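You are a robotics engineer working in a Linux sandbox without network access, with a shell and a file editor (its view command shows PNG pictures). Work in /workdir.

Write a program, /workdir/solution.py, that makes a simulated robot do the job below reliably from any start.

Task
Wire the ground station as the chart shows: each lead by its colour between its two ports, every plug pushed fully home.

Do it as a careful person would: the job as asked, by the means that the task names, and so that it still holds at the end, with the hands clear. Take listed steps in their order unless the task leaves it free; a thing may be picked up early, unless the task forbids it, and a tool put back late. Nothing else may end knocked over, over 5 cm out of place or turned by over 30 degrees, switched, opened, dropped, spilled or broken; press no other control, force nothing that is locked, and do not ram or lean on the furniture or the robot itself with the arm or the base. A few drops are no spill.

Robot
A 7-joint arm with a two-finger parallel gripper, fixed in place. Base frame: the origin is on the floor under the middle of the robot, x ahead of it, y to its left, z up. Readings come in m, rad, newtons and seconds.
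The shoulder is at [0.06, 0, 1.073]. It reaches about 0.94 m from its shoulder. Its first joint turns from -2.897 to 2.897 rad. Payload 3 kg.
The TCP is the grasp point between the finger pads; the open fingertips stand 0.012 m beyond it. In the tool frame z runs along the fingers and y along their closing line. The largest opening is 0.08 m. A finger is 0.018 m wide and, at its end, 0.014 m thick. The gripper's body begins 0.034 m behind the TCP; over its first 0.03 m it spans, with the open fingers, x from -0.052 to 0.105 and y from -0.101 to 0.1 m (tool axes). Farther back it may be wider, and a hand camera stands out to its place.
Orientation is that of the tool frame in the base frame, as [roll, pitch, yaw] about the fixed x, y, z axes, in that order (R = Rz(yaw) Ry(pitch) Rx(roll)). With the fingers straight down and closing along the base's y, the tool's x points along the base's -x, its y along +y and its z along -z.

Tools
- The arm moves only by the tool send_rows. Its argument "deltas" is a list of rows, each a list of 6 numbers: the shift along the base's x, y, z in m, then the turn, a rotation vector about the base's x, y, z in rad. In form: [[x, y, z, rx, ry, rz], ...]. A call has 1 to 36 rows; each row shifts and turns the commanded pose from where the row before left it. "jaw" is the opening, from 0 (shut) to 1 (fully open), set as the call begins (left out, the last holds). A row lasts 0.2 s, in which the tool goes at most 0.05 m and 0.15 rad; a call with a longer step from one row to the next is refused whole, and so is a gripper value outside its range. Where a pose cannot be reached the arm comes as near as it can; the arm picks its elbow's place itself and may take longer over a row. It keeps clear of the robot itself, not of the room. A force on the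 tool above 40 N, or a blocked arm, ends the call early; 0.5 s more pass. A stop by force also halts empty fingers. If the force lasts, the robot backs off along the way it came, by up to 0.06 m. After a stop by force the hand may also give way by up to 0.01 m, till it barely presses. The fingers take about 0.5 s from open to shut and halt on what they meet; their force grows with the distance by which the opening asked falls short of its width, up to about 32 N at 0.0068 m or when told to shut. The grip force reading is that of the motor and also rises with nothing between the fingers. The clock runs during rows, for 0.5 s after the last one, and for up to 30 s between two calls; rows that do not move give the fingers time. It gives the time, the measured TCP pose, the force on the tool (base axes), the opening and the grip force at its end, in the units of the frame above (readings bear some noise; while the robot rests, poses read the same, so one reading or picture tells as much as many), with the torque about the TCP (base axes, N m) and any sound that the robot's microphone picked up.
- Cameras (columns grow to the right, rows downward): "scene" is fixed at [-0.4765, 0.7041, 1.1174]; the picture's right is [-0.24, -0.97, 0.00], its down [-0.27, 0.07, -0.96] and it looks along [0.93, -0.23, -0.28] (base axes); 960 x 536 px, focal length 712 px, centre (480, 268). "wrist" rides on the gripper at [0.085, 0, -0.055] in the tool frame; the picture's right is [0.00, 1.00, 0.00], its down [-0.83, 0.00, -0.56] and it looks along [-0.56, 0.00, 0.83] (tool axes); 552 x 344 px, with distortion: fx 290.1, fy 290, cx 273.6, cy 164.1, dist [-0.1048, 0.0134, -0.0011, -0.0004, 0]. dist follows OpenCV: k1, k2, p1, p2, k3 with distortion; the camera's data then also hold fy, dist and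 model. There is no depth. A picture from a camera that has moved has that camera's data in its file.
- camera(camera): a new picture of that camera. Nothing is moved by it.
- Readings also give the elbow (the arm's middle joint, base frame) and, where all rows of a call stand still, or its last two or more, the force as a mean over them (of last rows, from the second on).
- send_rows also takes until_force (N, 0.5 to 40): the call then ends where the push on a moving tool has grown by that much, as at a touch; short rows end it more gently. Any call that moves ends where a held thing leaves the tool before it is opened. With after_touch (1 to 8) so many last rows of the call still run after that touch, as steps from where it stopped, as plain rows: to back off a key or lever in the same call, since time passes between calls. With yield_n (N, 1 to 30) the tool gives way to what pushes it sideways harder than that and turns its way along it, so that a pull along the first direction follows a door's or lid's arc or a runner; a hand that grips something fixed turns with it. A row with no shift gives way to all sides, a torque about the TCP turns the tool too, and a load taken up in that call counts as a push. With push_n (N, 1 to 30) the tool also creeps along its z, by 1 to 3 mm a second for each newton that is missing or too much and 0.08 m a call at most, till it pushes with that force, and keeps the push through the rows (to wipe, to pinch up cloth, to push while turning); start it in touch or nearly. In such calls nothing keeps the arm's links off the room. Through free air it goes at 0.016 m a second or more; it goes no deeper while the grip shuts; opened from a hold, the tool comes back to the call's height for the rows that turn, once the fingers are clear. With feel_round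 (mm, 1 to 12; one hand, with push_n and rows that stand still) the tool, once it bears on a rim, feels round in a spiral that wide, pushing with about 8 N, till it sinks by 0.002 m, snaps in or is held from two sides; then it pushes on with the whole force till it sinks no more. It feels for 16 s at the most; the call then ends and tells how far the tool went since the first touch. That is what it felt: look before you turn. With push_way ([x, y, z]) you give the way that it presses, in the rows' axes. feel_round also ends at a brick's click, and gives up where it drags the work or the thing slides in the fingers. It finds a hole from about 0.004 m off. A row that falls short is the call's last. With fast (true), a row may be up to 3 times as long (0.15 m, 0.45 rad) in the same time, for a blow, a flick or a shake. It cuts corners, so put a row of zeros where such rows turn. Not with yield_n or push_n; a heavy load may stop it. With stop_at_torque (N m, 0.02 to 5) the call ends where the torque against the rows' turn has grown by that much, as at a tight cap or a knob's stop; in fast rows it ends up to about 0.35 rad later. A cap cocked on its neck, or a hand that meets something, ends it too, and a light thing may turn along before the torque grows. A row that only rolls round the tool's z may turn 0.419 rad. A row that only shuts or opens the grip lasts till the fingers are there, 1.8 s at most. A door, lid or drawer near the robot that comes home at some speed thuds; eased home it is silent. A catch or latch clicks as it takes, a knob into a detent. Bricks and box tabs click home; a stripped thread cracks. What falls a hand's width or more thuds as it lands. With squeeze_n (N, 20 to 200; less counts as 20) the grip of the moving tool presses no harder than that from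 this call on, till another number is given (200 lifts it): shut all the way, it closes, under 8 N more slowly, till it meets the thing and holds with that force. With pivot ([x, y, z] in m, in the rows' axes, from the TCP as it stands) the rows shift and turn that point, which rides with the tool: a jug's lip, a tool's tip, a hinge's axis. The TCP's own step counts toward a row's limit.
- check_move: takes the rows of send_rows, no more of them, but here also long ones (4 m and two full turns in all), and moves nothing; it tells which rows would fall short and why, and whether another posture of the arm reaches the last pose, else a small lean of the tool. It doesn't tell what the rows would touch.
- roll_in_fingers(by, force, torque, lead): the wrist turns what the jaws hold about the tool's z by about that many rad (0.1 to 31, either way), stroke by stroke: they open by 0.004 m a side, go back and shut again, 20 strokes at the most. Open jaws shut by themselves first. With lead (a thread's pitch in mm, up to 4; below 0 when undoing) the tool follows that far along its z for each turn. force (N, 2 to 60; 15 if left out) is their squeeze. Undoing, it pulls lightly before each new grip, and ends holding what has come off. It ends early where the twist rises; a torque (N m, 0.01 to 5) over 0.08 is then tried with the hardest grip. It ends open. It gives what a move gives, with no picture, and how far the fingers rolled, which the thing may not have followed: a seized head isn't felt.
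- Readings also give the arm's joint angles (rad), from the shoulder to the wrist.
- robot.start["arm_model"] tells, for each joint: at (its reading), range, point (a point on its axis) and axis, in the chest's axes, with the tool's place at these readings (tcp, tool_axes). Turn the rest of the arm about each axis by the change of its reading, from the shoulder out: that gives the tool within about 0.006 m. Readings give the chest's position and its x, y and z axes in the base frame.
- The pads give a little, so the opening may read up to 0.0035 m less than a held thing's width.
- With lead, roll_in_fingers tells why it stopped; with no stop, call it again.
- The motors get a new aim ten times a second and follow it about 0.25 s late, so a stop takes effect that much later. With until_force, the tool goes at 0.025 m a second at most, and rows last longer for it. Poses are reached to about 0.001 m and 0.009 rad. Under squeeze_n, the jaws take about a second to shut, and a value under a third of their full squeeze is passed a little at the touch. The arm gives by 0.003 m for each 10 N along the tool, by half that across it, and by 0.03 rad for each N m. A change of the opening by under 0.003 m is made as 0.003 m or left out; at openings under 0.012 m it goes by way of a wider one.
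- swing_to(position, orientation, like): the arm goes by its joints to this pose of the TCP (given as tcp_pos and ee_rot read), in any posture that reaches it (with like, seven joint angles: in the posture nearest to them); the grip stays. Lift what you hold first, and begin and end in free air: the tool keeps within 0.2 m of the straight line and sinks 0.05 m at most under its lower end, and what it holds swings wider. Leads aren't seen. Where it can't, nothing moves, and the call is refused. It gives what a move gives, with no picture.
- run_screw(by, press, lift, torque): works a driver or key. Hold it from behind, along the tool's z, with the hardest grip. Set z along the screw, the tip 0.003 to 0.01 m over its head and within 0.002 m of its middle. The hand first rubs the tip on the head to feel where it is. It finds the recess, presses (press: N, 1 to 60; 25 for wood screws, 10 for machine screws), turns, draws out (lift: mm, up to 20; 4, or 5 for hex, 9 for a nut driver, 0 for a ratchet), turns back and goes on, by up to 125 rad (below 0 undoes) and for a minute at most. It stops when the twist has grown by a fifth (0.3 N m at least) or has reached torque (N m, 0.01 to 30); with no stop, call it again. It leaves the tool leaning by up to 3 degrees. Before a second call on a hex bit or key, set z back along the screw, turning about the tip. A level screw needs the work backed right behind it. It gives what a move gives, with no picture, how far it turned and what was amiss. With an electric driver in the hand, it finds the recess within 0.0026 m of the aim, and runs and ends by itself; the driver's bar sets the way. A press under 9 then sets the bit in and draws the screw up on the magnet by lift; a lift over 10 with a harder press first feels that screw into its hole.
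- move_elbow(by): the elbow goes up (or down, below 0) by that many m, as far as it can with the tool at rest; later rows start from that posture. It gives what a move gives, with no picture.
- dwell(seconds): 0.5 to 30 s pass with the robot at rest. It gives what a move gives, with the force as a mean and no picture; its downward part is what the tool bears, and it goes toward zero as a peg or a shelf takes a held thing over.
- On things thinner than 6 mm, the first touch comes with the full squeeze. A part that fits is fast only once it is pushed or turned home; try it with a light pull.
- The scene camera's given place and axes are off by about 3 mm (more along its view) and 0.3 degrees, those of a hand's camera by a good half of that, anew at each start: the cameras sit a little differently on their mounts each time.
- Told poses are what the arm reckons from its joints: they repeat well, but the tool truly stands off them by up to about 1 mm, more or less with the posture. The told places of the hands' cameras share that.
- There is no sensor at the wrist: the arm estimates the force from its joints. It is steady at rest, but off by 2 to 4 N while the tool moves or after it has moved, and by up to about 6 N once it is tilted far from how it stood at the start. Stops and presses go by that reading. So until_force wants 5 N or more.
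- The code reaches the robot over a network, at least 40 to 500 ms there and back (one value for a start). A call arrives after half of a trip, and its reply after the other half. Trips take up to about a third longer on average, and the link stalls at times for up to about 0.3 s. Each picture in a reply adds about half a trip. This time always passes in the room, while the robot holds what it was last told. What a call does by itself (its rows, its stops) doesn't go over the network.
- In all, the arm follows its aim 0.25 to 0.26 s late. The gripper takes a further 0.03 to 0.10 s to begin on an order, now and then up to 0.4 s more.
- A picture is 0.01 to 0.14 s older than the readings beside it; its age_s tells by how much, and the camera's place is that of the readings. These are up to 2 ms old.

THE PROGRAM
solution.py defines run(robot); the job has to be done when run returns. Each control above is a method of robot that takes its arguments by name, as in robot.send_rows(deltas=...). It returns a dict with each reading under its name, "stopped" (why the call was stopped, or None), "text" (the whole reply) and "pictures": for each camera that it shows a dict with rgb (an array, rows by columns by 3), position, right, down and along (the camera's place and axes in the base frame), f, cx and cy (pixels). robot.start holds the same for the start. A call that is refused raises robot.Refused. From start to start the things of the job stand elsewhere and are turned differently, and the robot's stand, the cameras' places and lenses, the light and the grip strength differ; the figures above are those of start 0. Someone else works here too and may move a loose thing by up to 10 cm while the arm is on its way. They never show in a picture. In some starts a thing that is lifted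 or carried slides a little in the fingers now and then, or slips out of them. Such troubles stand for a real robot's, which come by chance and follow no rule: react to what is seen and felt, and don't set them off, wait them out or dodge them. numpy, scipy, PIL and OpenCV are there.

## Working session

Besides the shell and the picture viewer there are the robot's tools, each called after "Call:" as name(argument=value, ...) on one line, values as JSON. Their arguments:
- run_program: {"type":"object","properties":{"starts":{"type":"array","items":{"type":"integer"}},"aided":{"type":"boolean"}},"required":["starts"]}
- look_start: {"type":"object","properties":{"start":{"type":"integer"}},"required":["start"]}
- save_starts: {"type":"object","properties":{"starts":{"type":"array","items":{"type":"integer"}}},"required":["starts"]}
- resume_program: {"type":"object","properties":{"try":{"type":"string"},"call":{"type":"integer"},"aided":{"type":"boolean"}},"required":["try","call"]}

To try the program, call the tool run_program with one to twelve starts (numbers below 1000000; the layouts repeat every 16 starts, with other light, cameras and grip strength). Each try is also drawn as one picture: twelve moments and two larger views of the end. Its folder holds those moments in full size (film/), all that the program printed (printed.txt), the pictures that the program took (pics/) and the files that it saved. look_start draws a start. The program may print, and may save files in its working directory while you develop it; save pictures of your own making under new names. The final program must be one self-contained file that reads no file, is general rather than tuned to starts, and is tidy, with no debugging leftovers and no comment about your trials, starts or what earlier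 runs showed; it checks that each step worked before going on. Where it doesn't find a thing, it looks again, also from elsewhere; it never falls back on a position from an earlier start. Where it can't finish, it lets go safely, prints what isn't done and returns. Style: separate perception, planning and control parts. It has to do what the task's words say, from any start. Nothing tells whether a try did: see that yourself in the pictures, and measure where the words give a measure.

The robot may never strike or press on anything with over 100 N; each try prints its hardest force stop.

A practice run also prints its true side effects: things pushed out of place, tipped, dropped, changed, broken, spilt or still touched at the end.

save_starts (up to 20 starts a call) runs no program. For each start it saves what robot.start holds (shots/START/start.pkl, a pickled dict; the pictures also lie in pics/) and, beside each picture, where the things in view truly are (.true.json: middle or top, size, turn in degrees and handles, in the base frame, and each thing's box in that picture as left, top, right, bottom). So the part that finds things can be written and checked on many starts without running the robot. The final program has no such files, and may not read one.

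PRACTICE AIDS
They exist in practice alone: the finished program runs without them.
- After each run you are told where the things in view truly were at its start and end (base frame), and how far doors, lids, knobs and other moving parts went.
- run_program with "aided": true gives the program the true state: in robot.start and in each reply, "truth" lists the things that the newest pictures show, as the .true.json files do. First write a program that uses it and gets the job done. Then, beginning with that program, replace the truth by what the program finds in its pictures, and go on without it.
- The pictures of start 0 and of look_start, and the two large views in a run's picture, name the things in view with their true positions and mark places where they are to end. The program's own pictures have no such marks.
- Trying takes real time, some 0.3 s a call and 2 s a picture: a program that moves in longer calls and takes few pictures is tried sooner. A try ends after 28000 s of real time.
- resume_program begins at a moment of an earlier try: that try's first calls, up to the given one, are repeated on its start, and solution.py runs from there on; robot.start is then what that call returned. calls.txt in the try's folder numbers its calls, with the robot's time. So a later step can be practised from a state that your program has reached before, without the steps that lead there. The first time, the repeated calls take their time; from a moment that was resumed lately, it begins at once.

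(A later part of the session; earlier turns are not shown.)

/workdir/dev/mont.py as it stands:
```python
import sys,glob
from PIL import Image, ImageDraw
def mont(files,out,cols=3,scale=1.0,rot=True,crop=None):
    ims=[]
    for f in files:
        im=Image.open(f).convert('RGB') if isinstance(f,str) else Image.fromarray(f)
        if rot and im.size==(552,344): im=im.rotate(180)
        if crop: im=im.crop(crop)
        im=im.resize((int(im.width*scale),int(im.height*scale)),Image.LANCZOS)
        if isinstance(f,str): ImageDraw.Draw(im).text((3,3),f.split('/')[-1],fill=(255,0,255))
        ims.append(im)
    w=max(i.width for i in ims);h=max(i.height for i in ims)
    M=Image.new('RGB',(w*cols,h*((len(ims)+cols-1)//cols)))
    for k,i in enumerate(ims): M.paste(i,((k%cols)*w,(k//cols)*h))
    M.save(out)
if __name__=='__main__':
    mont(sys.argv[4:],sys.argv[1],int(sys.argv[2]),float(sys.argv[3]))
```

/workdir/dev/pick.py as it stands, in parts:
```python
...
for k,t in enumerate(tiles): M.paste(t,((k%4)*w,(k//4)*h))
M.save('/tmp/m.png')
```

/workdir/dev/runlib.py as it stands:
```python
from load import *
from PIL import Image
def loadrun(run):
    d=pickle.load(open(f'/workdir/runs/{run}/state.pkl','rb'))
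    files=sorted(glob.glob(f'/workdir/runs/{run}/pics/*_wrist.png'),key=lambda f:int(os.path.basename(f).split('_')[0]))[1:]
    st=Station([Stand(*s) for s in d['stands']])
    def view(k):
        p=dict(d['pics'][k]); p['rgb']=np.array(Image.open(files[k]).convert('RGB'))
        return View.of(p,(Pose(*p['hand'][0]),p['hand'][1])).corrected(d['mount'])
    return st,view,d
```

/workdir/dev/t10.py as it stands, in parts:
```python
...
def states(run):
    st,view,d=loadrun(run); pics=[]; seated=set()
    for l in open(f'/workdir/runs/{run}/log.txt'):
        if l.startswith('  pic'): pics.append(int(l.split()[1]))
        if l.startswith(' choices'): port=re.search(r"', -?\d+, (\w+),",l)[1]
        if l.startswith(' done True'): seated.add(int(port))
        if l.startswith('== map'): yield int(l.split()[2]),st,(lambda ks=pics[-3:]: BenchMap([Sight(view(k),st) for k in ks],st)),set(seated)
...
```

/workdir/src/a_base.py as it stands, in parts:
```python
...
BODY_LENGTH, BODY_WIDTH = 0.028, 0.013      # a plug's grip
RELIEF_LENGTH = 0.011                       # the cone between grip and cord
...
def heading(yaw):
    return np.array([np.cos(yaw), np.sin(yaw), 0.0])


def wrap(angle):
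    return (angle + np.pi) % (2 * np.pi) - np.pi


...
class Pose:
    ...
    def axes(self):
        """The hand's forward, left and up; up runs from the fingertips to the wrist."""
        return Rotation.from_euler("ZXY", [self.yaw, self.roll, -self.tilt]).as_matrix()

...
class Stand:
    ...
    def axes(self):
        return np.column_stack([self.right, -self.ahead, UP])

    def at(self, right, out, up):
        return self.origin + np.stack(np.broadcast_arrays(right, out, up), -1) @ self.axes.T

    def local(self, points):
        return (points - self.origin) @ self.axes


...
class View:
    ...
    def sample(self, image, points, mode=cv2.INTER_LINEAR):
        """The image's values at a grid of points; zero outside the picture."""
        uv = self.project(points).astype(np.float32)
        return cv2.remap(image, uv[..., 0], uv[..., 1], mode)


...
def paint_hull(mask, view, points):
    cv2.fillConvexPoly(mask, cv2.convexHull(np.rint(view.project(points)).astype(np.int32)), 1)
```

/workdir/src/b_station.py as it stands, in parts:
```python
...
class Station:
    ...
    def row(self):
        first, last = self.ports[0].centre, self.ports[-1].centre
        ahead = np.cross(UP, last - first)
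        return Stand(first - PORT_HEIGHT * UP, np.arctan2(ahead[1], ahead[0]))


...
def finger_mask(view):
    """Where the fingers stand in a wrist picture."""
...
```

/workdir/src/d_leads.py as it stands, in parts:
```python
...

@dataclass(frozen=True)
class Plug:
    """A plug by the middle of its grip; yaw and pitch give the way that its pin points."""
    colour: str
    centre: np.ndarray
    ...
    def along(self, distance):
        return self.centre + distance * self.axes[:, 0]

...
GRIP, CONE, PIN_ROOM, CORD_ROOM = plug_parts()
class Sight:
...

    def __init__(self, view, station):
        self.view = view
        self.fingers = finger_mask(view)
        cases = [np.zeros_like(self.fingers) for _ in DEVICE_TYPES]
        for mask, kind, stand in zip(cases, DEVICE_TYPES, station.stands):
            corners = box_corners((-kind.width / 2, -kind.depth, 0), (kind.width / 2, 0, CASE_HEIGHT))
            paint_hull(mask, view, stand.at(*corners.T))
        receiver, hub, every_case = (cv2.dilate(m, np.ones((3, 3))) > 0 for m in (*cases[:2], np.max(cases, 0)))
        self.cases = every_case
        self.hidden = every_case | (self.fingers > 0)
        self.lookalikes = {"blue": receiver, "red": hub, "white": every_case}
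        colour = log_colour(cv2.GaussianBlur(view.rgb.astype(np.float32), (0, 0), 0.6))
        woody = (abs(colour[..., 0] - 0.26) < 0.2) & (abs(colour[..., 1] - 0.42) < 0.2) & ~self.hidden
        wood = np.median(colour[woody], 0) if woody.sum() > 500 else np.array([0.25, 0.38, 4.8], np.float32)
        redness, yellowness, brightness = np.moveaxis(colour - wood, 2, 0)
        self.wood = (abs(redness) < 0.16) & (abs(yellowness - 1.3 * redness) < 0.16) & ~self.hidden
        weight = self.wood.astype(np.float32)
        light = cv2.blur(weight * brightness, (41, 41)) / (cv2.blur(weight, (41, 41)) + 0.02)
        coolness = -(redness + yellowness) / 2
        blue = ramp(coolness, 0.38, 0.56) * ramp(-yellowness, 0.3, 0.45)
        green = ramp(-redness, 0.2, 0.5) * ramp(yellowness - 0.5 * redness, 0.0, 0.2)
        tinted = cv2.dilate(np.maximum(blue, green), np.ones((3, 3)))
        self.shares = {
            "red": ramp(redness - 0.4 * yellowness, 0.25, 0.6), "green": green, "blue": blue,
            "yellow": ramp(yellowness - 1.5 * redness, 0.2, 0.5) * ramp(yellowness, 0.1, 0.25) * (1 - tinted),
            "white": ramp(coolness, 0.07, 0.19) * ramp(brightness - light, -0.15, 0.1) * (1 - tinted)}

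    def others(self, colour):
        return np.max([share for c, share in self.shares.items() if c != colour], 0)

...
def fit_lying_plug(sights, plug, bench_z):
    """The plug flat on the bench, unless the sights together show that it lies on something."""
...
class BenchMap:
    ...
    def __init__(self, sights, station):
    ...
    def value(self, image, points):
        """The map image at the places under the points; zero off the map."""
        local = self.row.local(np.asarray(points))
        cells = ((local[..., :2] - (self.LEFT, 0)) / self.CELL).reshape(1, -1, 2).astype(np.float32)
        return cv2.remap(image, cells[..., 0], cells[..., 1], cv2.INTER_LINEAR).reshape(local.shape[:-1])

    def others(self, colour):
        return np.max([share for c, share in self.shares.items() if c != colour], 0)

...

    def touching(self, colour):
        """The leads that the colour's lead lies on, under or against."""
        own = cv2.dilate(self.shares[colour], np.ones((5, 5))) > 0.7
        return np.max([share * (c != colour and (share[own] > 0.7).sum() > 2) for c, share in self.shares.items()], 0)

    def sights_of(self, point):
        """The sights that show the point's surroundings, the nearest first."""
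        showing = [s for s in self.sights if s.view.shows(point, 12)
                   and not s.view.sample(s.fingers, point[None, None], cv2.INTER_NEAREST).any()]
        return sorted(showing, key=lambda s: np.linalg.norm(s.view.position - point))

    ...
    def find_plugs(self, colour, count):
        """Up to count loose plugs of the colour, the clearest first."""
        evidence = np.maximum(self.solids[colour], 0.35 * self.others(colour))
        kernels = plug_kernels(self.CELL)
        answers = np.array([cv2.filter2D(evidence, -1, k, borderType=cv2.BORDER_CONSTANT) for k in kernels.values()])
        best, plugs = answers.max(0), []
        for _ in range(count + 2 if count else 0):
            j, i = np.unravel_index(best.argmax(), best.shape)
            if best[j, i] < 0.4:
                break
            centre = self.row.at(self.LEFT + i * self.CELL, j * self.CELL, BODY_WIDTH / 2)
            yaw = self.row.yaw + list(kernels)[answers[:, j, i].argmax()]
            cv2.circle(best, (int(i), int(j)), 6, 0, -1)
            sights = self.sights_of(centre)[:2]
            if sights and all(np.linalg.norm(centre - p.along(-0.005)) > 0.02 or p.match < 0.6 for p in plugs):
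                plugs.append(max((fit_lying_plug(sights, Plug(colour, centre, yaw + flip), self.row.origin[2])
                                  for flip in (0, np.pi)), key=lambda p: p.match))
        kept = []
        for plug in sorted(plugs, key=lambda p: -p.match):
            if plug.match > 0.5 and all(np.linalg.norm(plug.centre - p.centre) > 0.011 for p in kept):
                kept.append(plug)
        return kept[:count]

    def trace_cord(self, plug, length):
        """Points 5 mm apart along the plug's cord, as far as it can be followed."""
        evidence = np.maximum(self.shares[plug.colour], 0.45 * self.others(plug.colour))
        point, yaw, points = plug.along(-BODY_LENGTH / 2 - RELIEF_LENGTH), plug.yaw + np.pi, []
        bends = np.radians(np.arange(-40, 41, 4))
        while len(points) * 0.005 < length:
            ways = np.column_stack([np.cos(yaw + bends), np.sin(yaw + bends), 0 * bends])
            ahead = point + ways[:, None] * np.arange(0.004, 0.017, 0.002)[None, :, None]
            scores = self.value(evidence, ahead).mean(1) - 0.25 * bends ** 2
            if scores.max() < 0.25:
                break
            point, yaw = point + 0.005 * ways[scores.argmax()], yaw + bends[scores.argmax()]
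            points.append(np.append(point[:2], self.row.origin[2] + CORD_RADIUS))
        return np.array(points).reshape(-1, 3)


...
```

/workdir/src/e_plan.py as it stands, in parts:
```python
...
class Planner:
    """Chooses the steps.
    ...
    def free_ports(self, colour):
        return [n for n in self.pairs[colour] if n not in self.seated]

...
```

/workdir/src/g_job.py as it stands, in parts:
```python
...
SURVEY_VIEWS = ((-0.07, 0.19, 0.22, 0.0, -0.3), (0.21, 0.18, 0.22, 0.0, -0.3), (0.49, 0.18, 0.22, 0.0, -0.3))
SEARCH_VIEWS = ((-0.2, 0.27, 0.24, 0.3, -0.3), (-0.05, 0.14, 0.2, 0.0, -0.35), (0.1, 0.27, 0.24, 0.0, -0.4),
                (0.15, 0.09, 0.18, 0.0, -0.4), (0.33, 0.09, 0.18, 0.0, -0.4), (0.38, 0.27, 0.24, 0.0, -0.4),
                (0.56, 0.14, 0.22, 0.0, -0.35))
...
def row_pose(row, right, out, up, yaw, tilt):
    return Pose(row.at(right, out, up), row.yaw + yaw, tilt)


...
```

```bash
cd /workdir/dev && cat load.py && cat > t11.py <<'EOF'
from runlib import *
st,view,d=loadrun('013_start117')
v0=view(20); p0=v0.hand[0]
def synth(place):
    pose=row_pose(st.row,*place); R=pose.axes@p0.axes.T
    return replace(v0,position=pose.position+R@(v0.position-p0.position),axes=R@v0.axes,hand=(pose,0.08))
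right,out=np.meshgrid(np.arange(-0.3,0.68,0.002),np.arange(-0.0,0.40,0.002)); P=st.row.at(right,out,0.003)
def cover(places):
    c=np.zeros(right.shape,np.uint8)
    for pl in places:
        v=synth(pl); c+=(v.sample((1-finger_mask(v)).astype(np.float32),P)>0.99)
    return c
opts=[SURVEY_VIEWS,
 [(s,0.16,0.22,0,-0.3) for s in (-0.07,0.21,0.49)],
 [(s,0.17,0.24,0,-0.4) for s in (-0.07,0.21,0.49)],
 [(s,0.18,0.22,0,-0.3) for s in (-0.1,0.11,0.32,0.53)],
 [(s,0.17,0.19,0,-0.3) for s in (-0.12,0.09,0.30,0.51)],
 [(-0.07,0.19,0.22,0,-0.3),(0.21,0.12,0.22,0,-0.4),(0.49,0.18,0.22,0,-0.3)],
 [(-0.05,0.19,0.24,0,-0.3),(0.2,0.18,0.24,0,-0.3),(0.45,0.18,0.24,0,-0.3)],
 SEARCH_VIEWS]
ims=[cover(o)*60 for o in opts]
for im in ims: im[165]=255; im[15]=255; im[0]=128; im[:,0]=128
cv2.imwrite('/tmp/m.png',np.vstack([np.hstack(ims[k:k+2]) for k in range(0,len(ims),2)]))
EOF
python3 t11.py
```

```text
import sys,pickle,json,glob,os
sys.path.insert(0,'/workdir/dev')
from mont import mont
def code(*parts):
    g={'__name__':'__main__'}
    exec(compile(''.join(open(f).read() for f in sorted(glob.glob('/workdir/src/*.py'))),'solution','exec'),g); return g
globals().update({k:v for k,v in code().items() if not k.startswith('__')})
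def data(run):
    d=pickle.load(open(f'/workdir/runs/{run}/data.pkl','rb')); m=d['mount']
    for v in d['cal']+d['survey']+[d['chart']]:
        p,R,w=v['hand']; v['hand']=(Pose.of({'tcp_pos':p,'ee_rot':Rotation.from_matrix(R).as_euler('xyz')},0),w)
    return dict(st=Station([Stand(*s) for s in d['stands']]),mount=m,cal=[View(**v).corrected(m) for v in d['cal']],chart=View(**d['chart']).corrected(m),survey=[View(**v).corrected(m) for v in d['survey']])
def outline(rgb,mask,col=(255,0,255)):
    im=rgb.copy(); im[(mask>0)&(cv2.erode(mask.astype(np.uint8),np.ones((3,3)))==0)]=col; return im

import cv2
PAL={'red':(255,0,0),'green':(0,200,0),'blue':(0,80,255),'yellow':(255,230,0),'white':(255,255,255)}
def tint(shares,base=None):
    im=sum(s[...,None]*np.array(PAL[c],np.float32) for c,s in shares.items())
    if base is not None: im=im+base[...,None]*50
    return im.clip(0,255).astype(np.uint8)
def draw_plug(im,view,centre,axes,k=1,col=(255,0,255)):
    for part in (GRIP,CONE):
        cv2.polylines(im,[cv2.convexHull((((view.project(centre+part@axes.T)+0.5)*k-0.5)*8).astype(np.int32))],True,col,1,cv2.LINE_AA,3)
```

View /tmp/m.png

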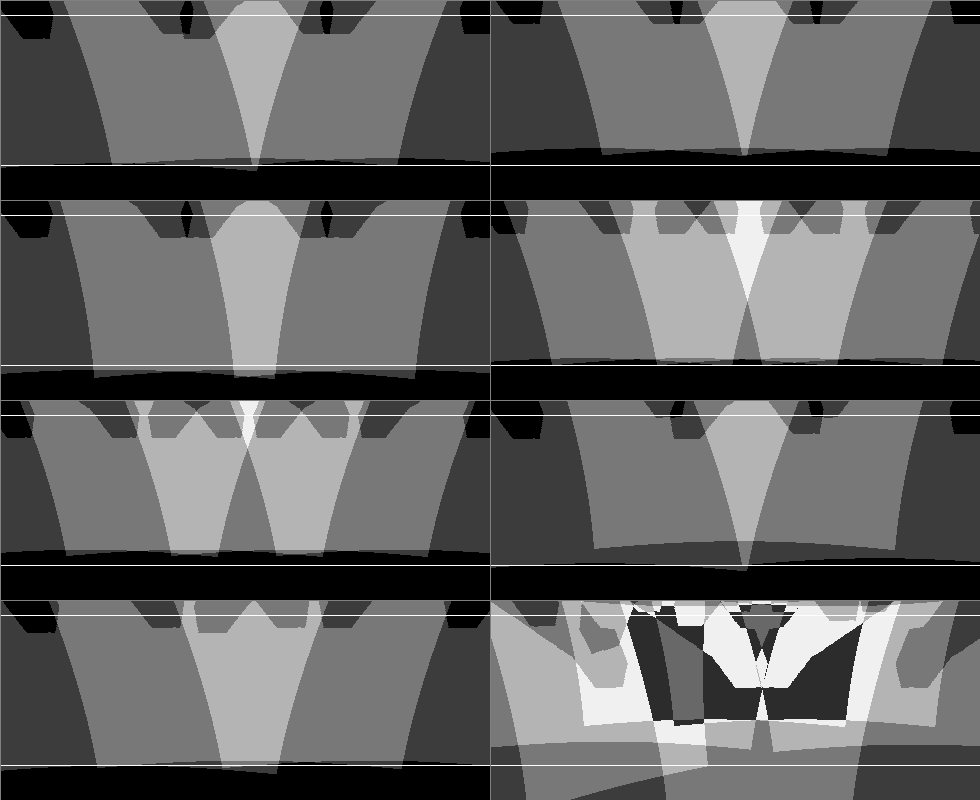

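```bash
cd /workdir && mkdir -p old/src_013 && cp src/* old/src_013/ && python3 - <<'EOF'
import re
def sub(path,a,b,count=1):
    s=open(path).read(); assert s.count(a)>=1,(path,a[:60]); open(path,'w').write(s.replace(a,b,count))
def between(path,start,end,new):
    s=open(path).read(); i=s.index(start); j=s.index(end,i) if end else len(s); open(path,'w').write(s[:i]+new+s[j:])
D='src/d_leads.py'
sub(D,'''    def __init__(self, view, station):
        self.view = view
''','''    def __init__(self, view, station, seated=()):
        self.view = view
''')
sub(D,'''        self.cases = every_case
        self.hidden = every_case | (self.fingers > 0)
''','''        plugged = np.zeros_like(self.fingers)
        for plug, part in itertools.product(seated, (GRIP, CONE)):
            paint_hull(plugged, view, plug.centre + 1.15 * part @ plug.axes.T)
        self.cases = every_case
        self.hidden = every_case | (self.fingers > 0) | (plugged > 0)
''')
between(D,'    def touching(self, colour):','    def sights_of','''    def touches_others(self, colour):
        """Whether the colour's lead lies on, under or against another one."""
        own = cv2.dilate(self.shares[colour], np.ones((5, 5))) > 0.7
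        return (self.others(colour)[own] > 0.7).sum() > 2

''')
between(D,'    def trace_cord(self','\n\n@dataclass(frozen=True)\nclass Hold','''    def likelihood(self, plug):
        """The plug's match, raised where a cord leads on from its cone; that tells its front from its back."""
        yaws = plug.yaw + np.radians(np.arange(-40, 41, 4))
        rays = np.multiply.outer(np.arange(0.004, 0.03, 0.002), np.array([heading(yaw) for yaw in yaws]))
        evidence = np.maximum(self.shares[plug.colour], 0.5 * self.others(plug.colour))
        return plug.match + 0.2 * self.value(evidence, plug.along(-BODY_LENGTH / 2 - RELIEF_LENGTH) - rays).mean(0).max()
''')
sub(D,'''for flip in (0, np.pi)), key=lambda p: p.match))''','''for flip in (0, np.pi)), key=self.likelihood))''')
sub(D,'''        for plug in sorted(plugs, key=lambda p: -p.match):
            if plug.match > 0.5 and all(np.linalg.norm(plug.centre - p.centre) > 0.011 for p in kept):''','''        for plug in sorted(plugs, key=self.likelihood, reverse=True):
            if plug.match > 0.5 and all(np.linalg.norm(plug.centre - p.centre) > 0.012 for p in kept):''')
EOF
cat > dev/t12.py <<'EOF'
from t10 import *
for run in sys.argv[1:]:
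    for m,st,mk,seated in states(run):
        P=Planner(st,W); P.seated=seated; n=len(P.free_ports('white'))
        if not n: continue
        bench=mk(); out=''
        for p in bench.find_plugs('white',n):
            q=fit_lying_plug(bench.sights_of(p.centre)[:2],Plug('white',p.along(-0.004),p.yaw+np.pi),st.bench_z); l=st.row.local(p.centre)*1e3
            out+=f" ({l[0]:.0f},{l[1]:.0f} y{np.degrees(wrap(p.yaw-st.row.yaw)):.0f}) {p.match:.2f}/{bench.likelihood(p):.2f} vs {q.match:.2f}/{bench.likelihood(q):.2f} |"
        print(run[-3:],m,out,flush=True)
EOF
cd dev && (timeout 500 python3 t12.py 013_start118 > /tmp/a.txt & timeout 500 python3 t12.py 013_start112 013_start124 > /tmp/b.txt; wait); cat /tmp/a.txt /tmp/b.txt
```

```text
118 0  (148,78 y17) 0.92/1.12 vs 0.86/0.86 | (199,43 y19) 0.92/1.11 vs 0.83/0.83 |
118 1  (148,78 y17) 0.90/1.10 vs 0.82/0.82 | (199,44 y19) 0.90/1.10 vs 0.82/0.82 |
118 2  (199,43 y19) 0.91/1.11 vs 0.82/0.82 | (148,78 y17) 0.91/1.11 vs 0.84/0.84 |
118 3  (-84,83 y19) 0.89/1.08 vs 0.85/0.86 | (196,49 y-37) 0.88/1.07 vs 0.86/0.86 |
118 4  (-65,104 y1) 0.90/1.09 vs 0.85/0.85 | (-103,152 y43) 0.84/1.04 vs 0.84/0.84 |
118 5  (-106,146 y54) 0.95/1.14 vs 0.87/0.87 | (-64,110 y-6) 0.91/1.09 vs 0.85/0.86 |
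118 6  (-64,111 y-7) 0.90/1.10 vs 0.82/0.82 | (-103,145 y61) 0.89/1.09 vs 0.86/0.87 |
118 7  (-103,145 y61) 0.93/1.12 vs 0.87/0.88 | (-64,111 y-7) 0.91/1.10 vs 0.84/0.85 |
118 8  (-103,145 y61) 0.91/1.10 vs 0.88/0.88 | (-64,111 y-7) 0.91/1.10 vs 0.84/0.84 |
118 9  (-103,145 y61) 0.90/1.10 vs 0.86/0.87 | (-64,111 y-7) 0.90/1.09 vs 0.83/0.83 |
118 10  (-64,111 y-7) 0.91/1.11 vs 0.83/0.83 | (-103,145 y61) 0.89/1.09 vs 0.87/0.88 |
118 11  (38,295 y-133) 0.84/1.03 vs 0.79/0.80 | (-93,193 y28) 0.76/0.76 vs 0.76/0.76 |
118 12  (31,230 y-16) 0.79/0.87 vs 0.75/0.76 | (218,130 y-159) 0.75/0.81 vs 0.74/0.76 |
118 13  (30,230 y-16) 0.80/0.88 vs 0.79/0.79 | (218,129 y-162) 0.74/0.80 vs 0.77/0.83 |
118 14  (29,233 y-6) 0.84/0.91 vs 0.76/0.77 | (218,124 y7) 0.71/0.79 vs 0.60/0.68 |
118 15  (-262,87 y4) 0.81/1.01 vs 0.81/0.87 | (-143,207 y-13) 0.62/0.74 vs 0.66/0.67 |
118 16  (182,291 y51) 0.76/0.96 vs 0.77/0.77 | (195,188 y-106) 0.84/0.92 vs 0.78/0.81 |
118 17  (194,192 y-107) 0.88/0.97 vs 0.77/0.79 | (182,291 y51) 0.76/0.95 vs 0.77/0.77 |
118 18  (141,180 y-99) 0.90/0.99 vs 0.85/0.89 | (276,174 y160) 0.90/0.99 vs 0.82/0.83 |
118 19  (277,174 y157) 0.92/1.00 vs 0.84/0.84 | (141,180 y-98) 0.89/0.97 vs 0.83/0.87 |
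118 20  (277,175 y154) 0.94/1.01 vs 0.85/0.85 | (141,180 y-98) 0.89/0.98 vs 0.84/0.88 |
118 21  (276,173 y160) 0.78/0.87 vs 0.69/0.69 | (140,180 y-98) 0.83/0.86 vs 0.80/0.84 |
112 0  (93,56 y-14) 0.92/1.12 vs 0.88/0.88 | (152,74 y-16) 0.87/1.07 vs 0.84/0.84 |
112 1  (93,56 y-15) 0.94/1.13 vs 0.88/0.88 | (152,73 y-16) 0.85/1.05 vs 0.90/0.91 |
112 2  (93,56 y-15) 0.93/1.12 vs 0.88/0.88 | (152,74 y-16) 0.84/1.04 vs 0.89/0.89 |
112 3  (151,75 y-36) 0.86/1.05 vs 0.84/0.84 | (-123,155 y44) 0.85/1.05 vs 0.80/0.80 |
112 4  (-122,153 y60) 0.88/1.08 vs 0.83/0.84 | (151,75 y-35) 0.86/1.05 vs 0.84/0.85 |
112 5  (-64,126 y23) 0.87/1.07 vs 0.83/0.84 | (-123,152 y33) 0.82/1.02 vs 0.79/0.79 |
112 6  (-64,126 y23) 0.88/1.08 vs 0.83/0.83 | (-123,152 y33) 0.83/1.03 vs 0.79/0.80 |
112 7  (-65,126 y23) 0.87/1.07 vs 0.82/0.82 | (-123,152 y33) 0.83/1.03 vs 0.78/0.79 |
112 8  (-65,126 y23) 0.87/1.07 vs 0.83/0.83 | (-123,153 y33) 0.83/1.03 vs 0.79/0.80 |
112 9  (-64,126 y23) 0.87/1.07 vs 0.82/0.82 | (-123,152 y33) 0.82/1.02 vs 0.78/0.79 |
112 10  (-64,126 y23) 0.86/1.06 vs 0.82/0.83 | (-123,152 y33) 0.82/1.02 vs 0.78/0.78 |
112 11  (-64,126 y23) 0.87/1.07 vs 0.83/0.83 | (-123,152 y33) 0.83/1.03 vs 0.79/0.80 |
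112 12  (198,257 y90) 0.85/1.05 vs 0.82/0.83 |
124 0  (206,110 y17) 0.89/1.09 vs 0.83/0.84 | (148,127 y16) 0.89/1.09 vs 0.84/0.85 |
124 1  (205,110 y17) 0.89/1.09 vs 0.84/0.84 | (148,127 y16) 0.89/1.09 vs 0.84/0.84 |
124 2  (206,110 y16) 0.89/1.09 vs 0.84/0.84 | (148,127 y16) 0.89/1.09 vs 0.84/0.84 |
124 3  (200,111 y-53) 0.90/1.10 vs 0.87/0.87 | (-94,116 y34) 0.89/1.09 vs 0.85/0.85 |
124 4  (-94,127 y-18) 0.89/1.09 vs 0.82/0.83 | (-116,165 y27) 0.75/0.95 vs 0.71/0.71 |
124 5  (-94,127 y-18) 0.89/1.09 vs 0.83/0.83 | (-115,165 y27) 0.75/0.95 vs 0.71/0.72 |
124 6  (-94,127 y-18) 0.89/1.09 vs 0.80/0.82 | (-115,165 y27) 0.74/0.94 vs 0.70/0.71 |
124 7  (-94,127 y-18) 0.89/1.09 vs 0.82/0.83 | (-115,165 y27) 0.75/0.95 vs 0.70/0.71 |
124 8  (-94,127 y-18) 0.89/1.09 vs 0.82/0.83 | (-115,165 y27) 0.75/0.95 vs 0.70/0.71 |
124 9  (-94,127 y-18) 0.88/1.08 vs 0.82/0.82 | (-115,165 y26) 0.75/0.95 vs 0.71/0.72 |
124 10  (-94,127 y-18) 0.89/1.09 vs 0.82/0.83 | (-116,165 y27) 0.75/0.95 vs 0.71/0.73 |
124 11  (-94,127 y-18) 0.89/1.09 vs 0.81/0.81 | (-115,165 y27) 0.74/0.94 vs 0.71/0.71 |
124 12  (391,9 y7) 0.61/0.81 vs 0.57/0.57 |
124 13  (393,11 y13) 0.62/0.82 vs 0.60/0.60 |
124 14  (393,10 y13) 0.63/0.83 vs 0.62/0.62 |
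124 15  (393,10 y11) 0.65/0.85 vs 0.62/0.62 |
124 16  (393,11 y12) 0.63/0.83 vs 0.60/0.60 |
124 17  (377,174 y-3) 0.83/1.01 vs 0.89/0.90 |
124 18  (410,180 y-166) 0.86/0.91 vs 0.81/0.82 |
124 19  (453,177 y180) 0.84/0.88 vs 0.80/0.80 |
124 20  (453,178 y-180) 0.83/0.86 vs 0.73/0.73 |
124 21  (453,178 y-179) 0.84/0.85 vs 0.72/0.73 |
124 22  (453,178 y-180) 0.83/0.86 vs 0.72/0.73 |
124 23  (451,178 y-178) 0.81/0.85 vs 0.76/0.79 |
124 24  (381,148 y-133) 0.79/0.85 vs 0.73/0.73 |
124 25  (386,146 y-143) 0.93/0.95 vs 0.87/0.87 |
124 26  (382,147 y-133) 0.80/0.86 vs 0.73/0.73 |
124 27  (387,147 y-143) 0.93/0.95 vs 0.85/0.85 |Traceback (most recent call last):
  File "/workdir/dev/t12.py", line 8, in <module>
    q=fit_lying_plug(bench.sights_of(p.centre)[:2],Plug('white',p.along(-0.004),p.yaw+np.pi),st.bench_z); l=st.row.local(p.centre)*1e3
  File "solution", line 617, in fit_lying_plug
  File "solution", line 610, in fit_plug
  File "solution", line 602, in fit_outline
ValueError: min() iterable argument is empty
```

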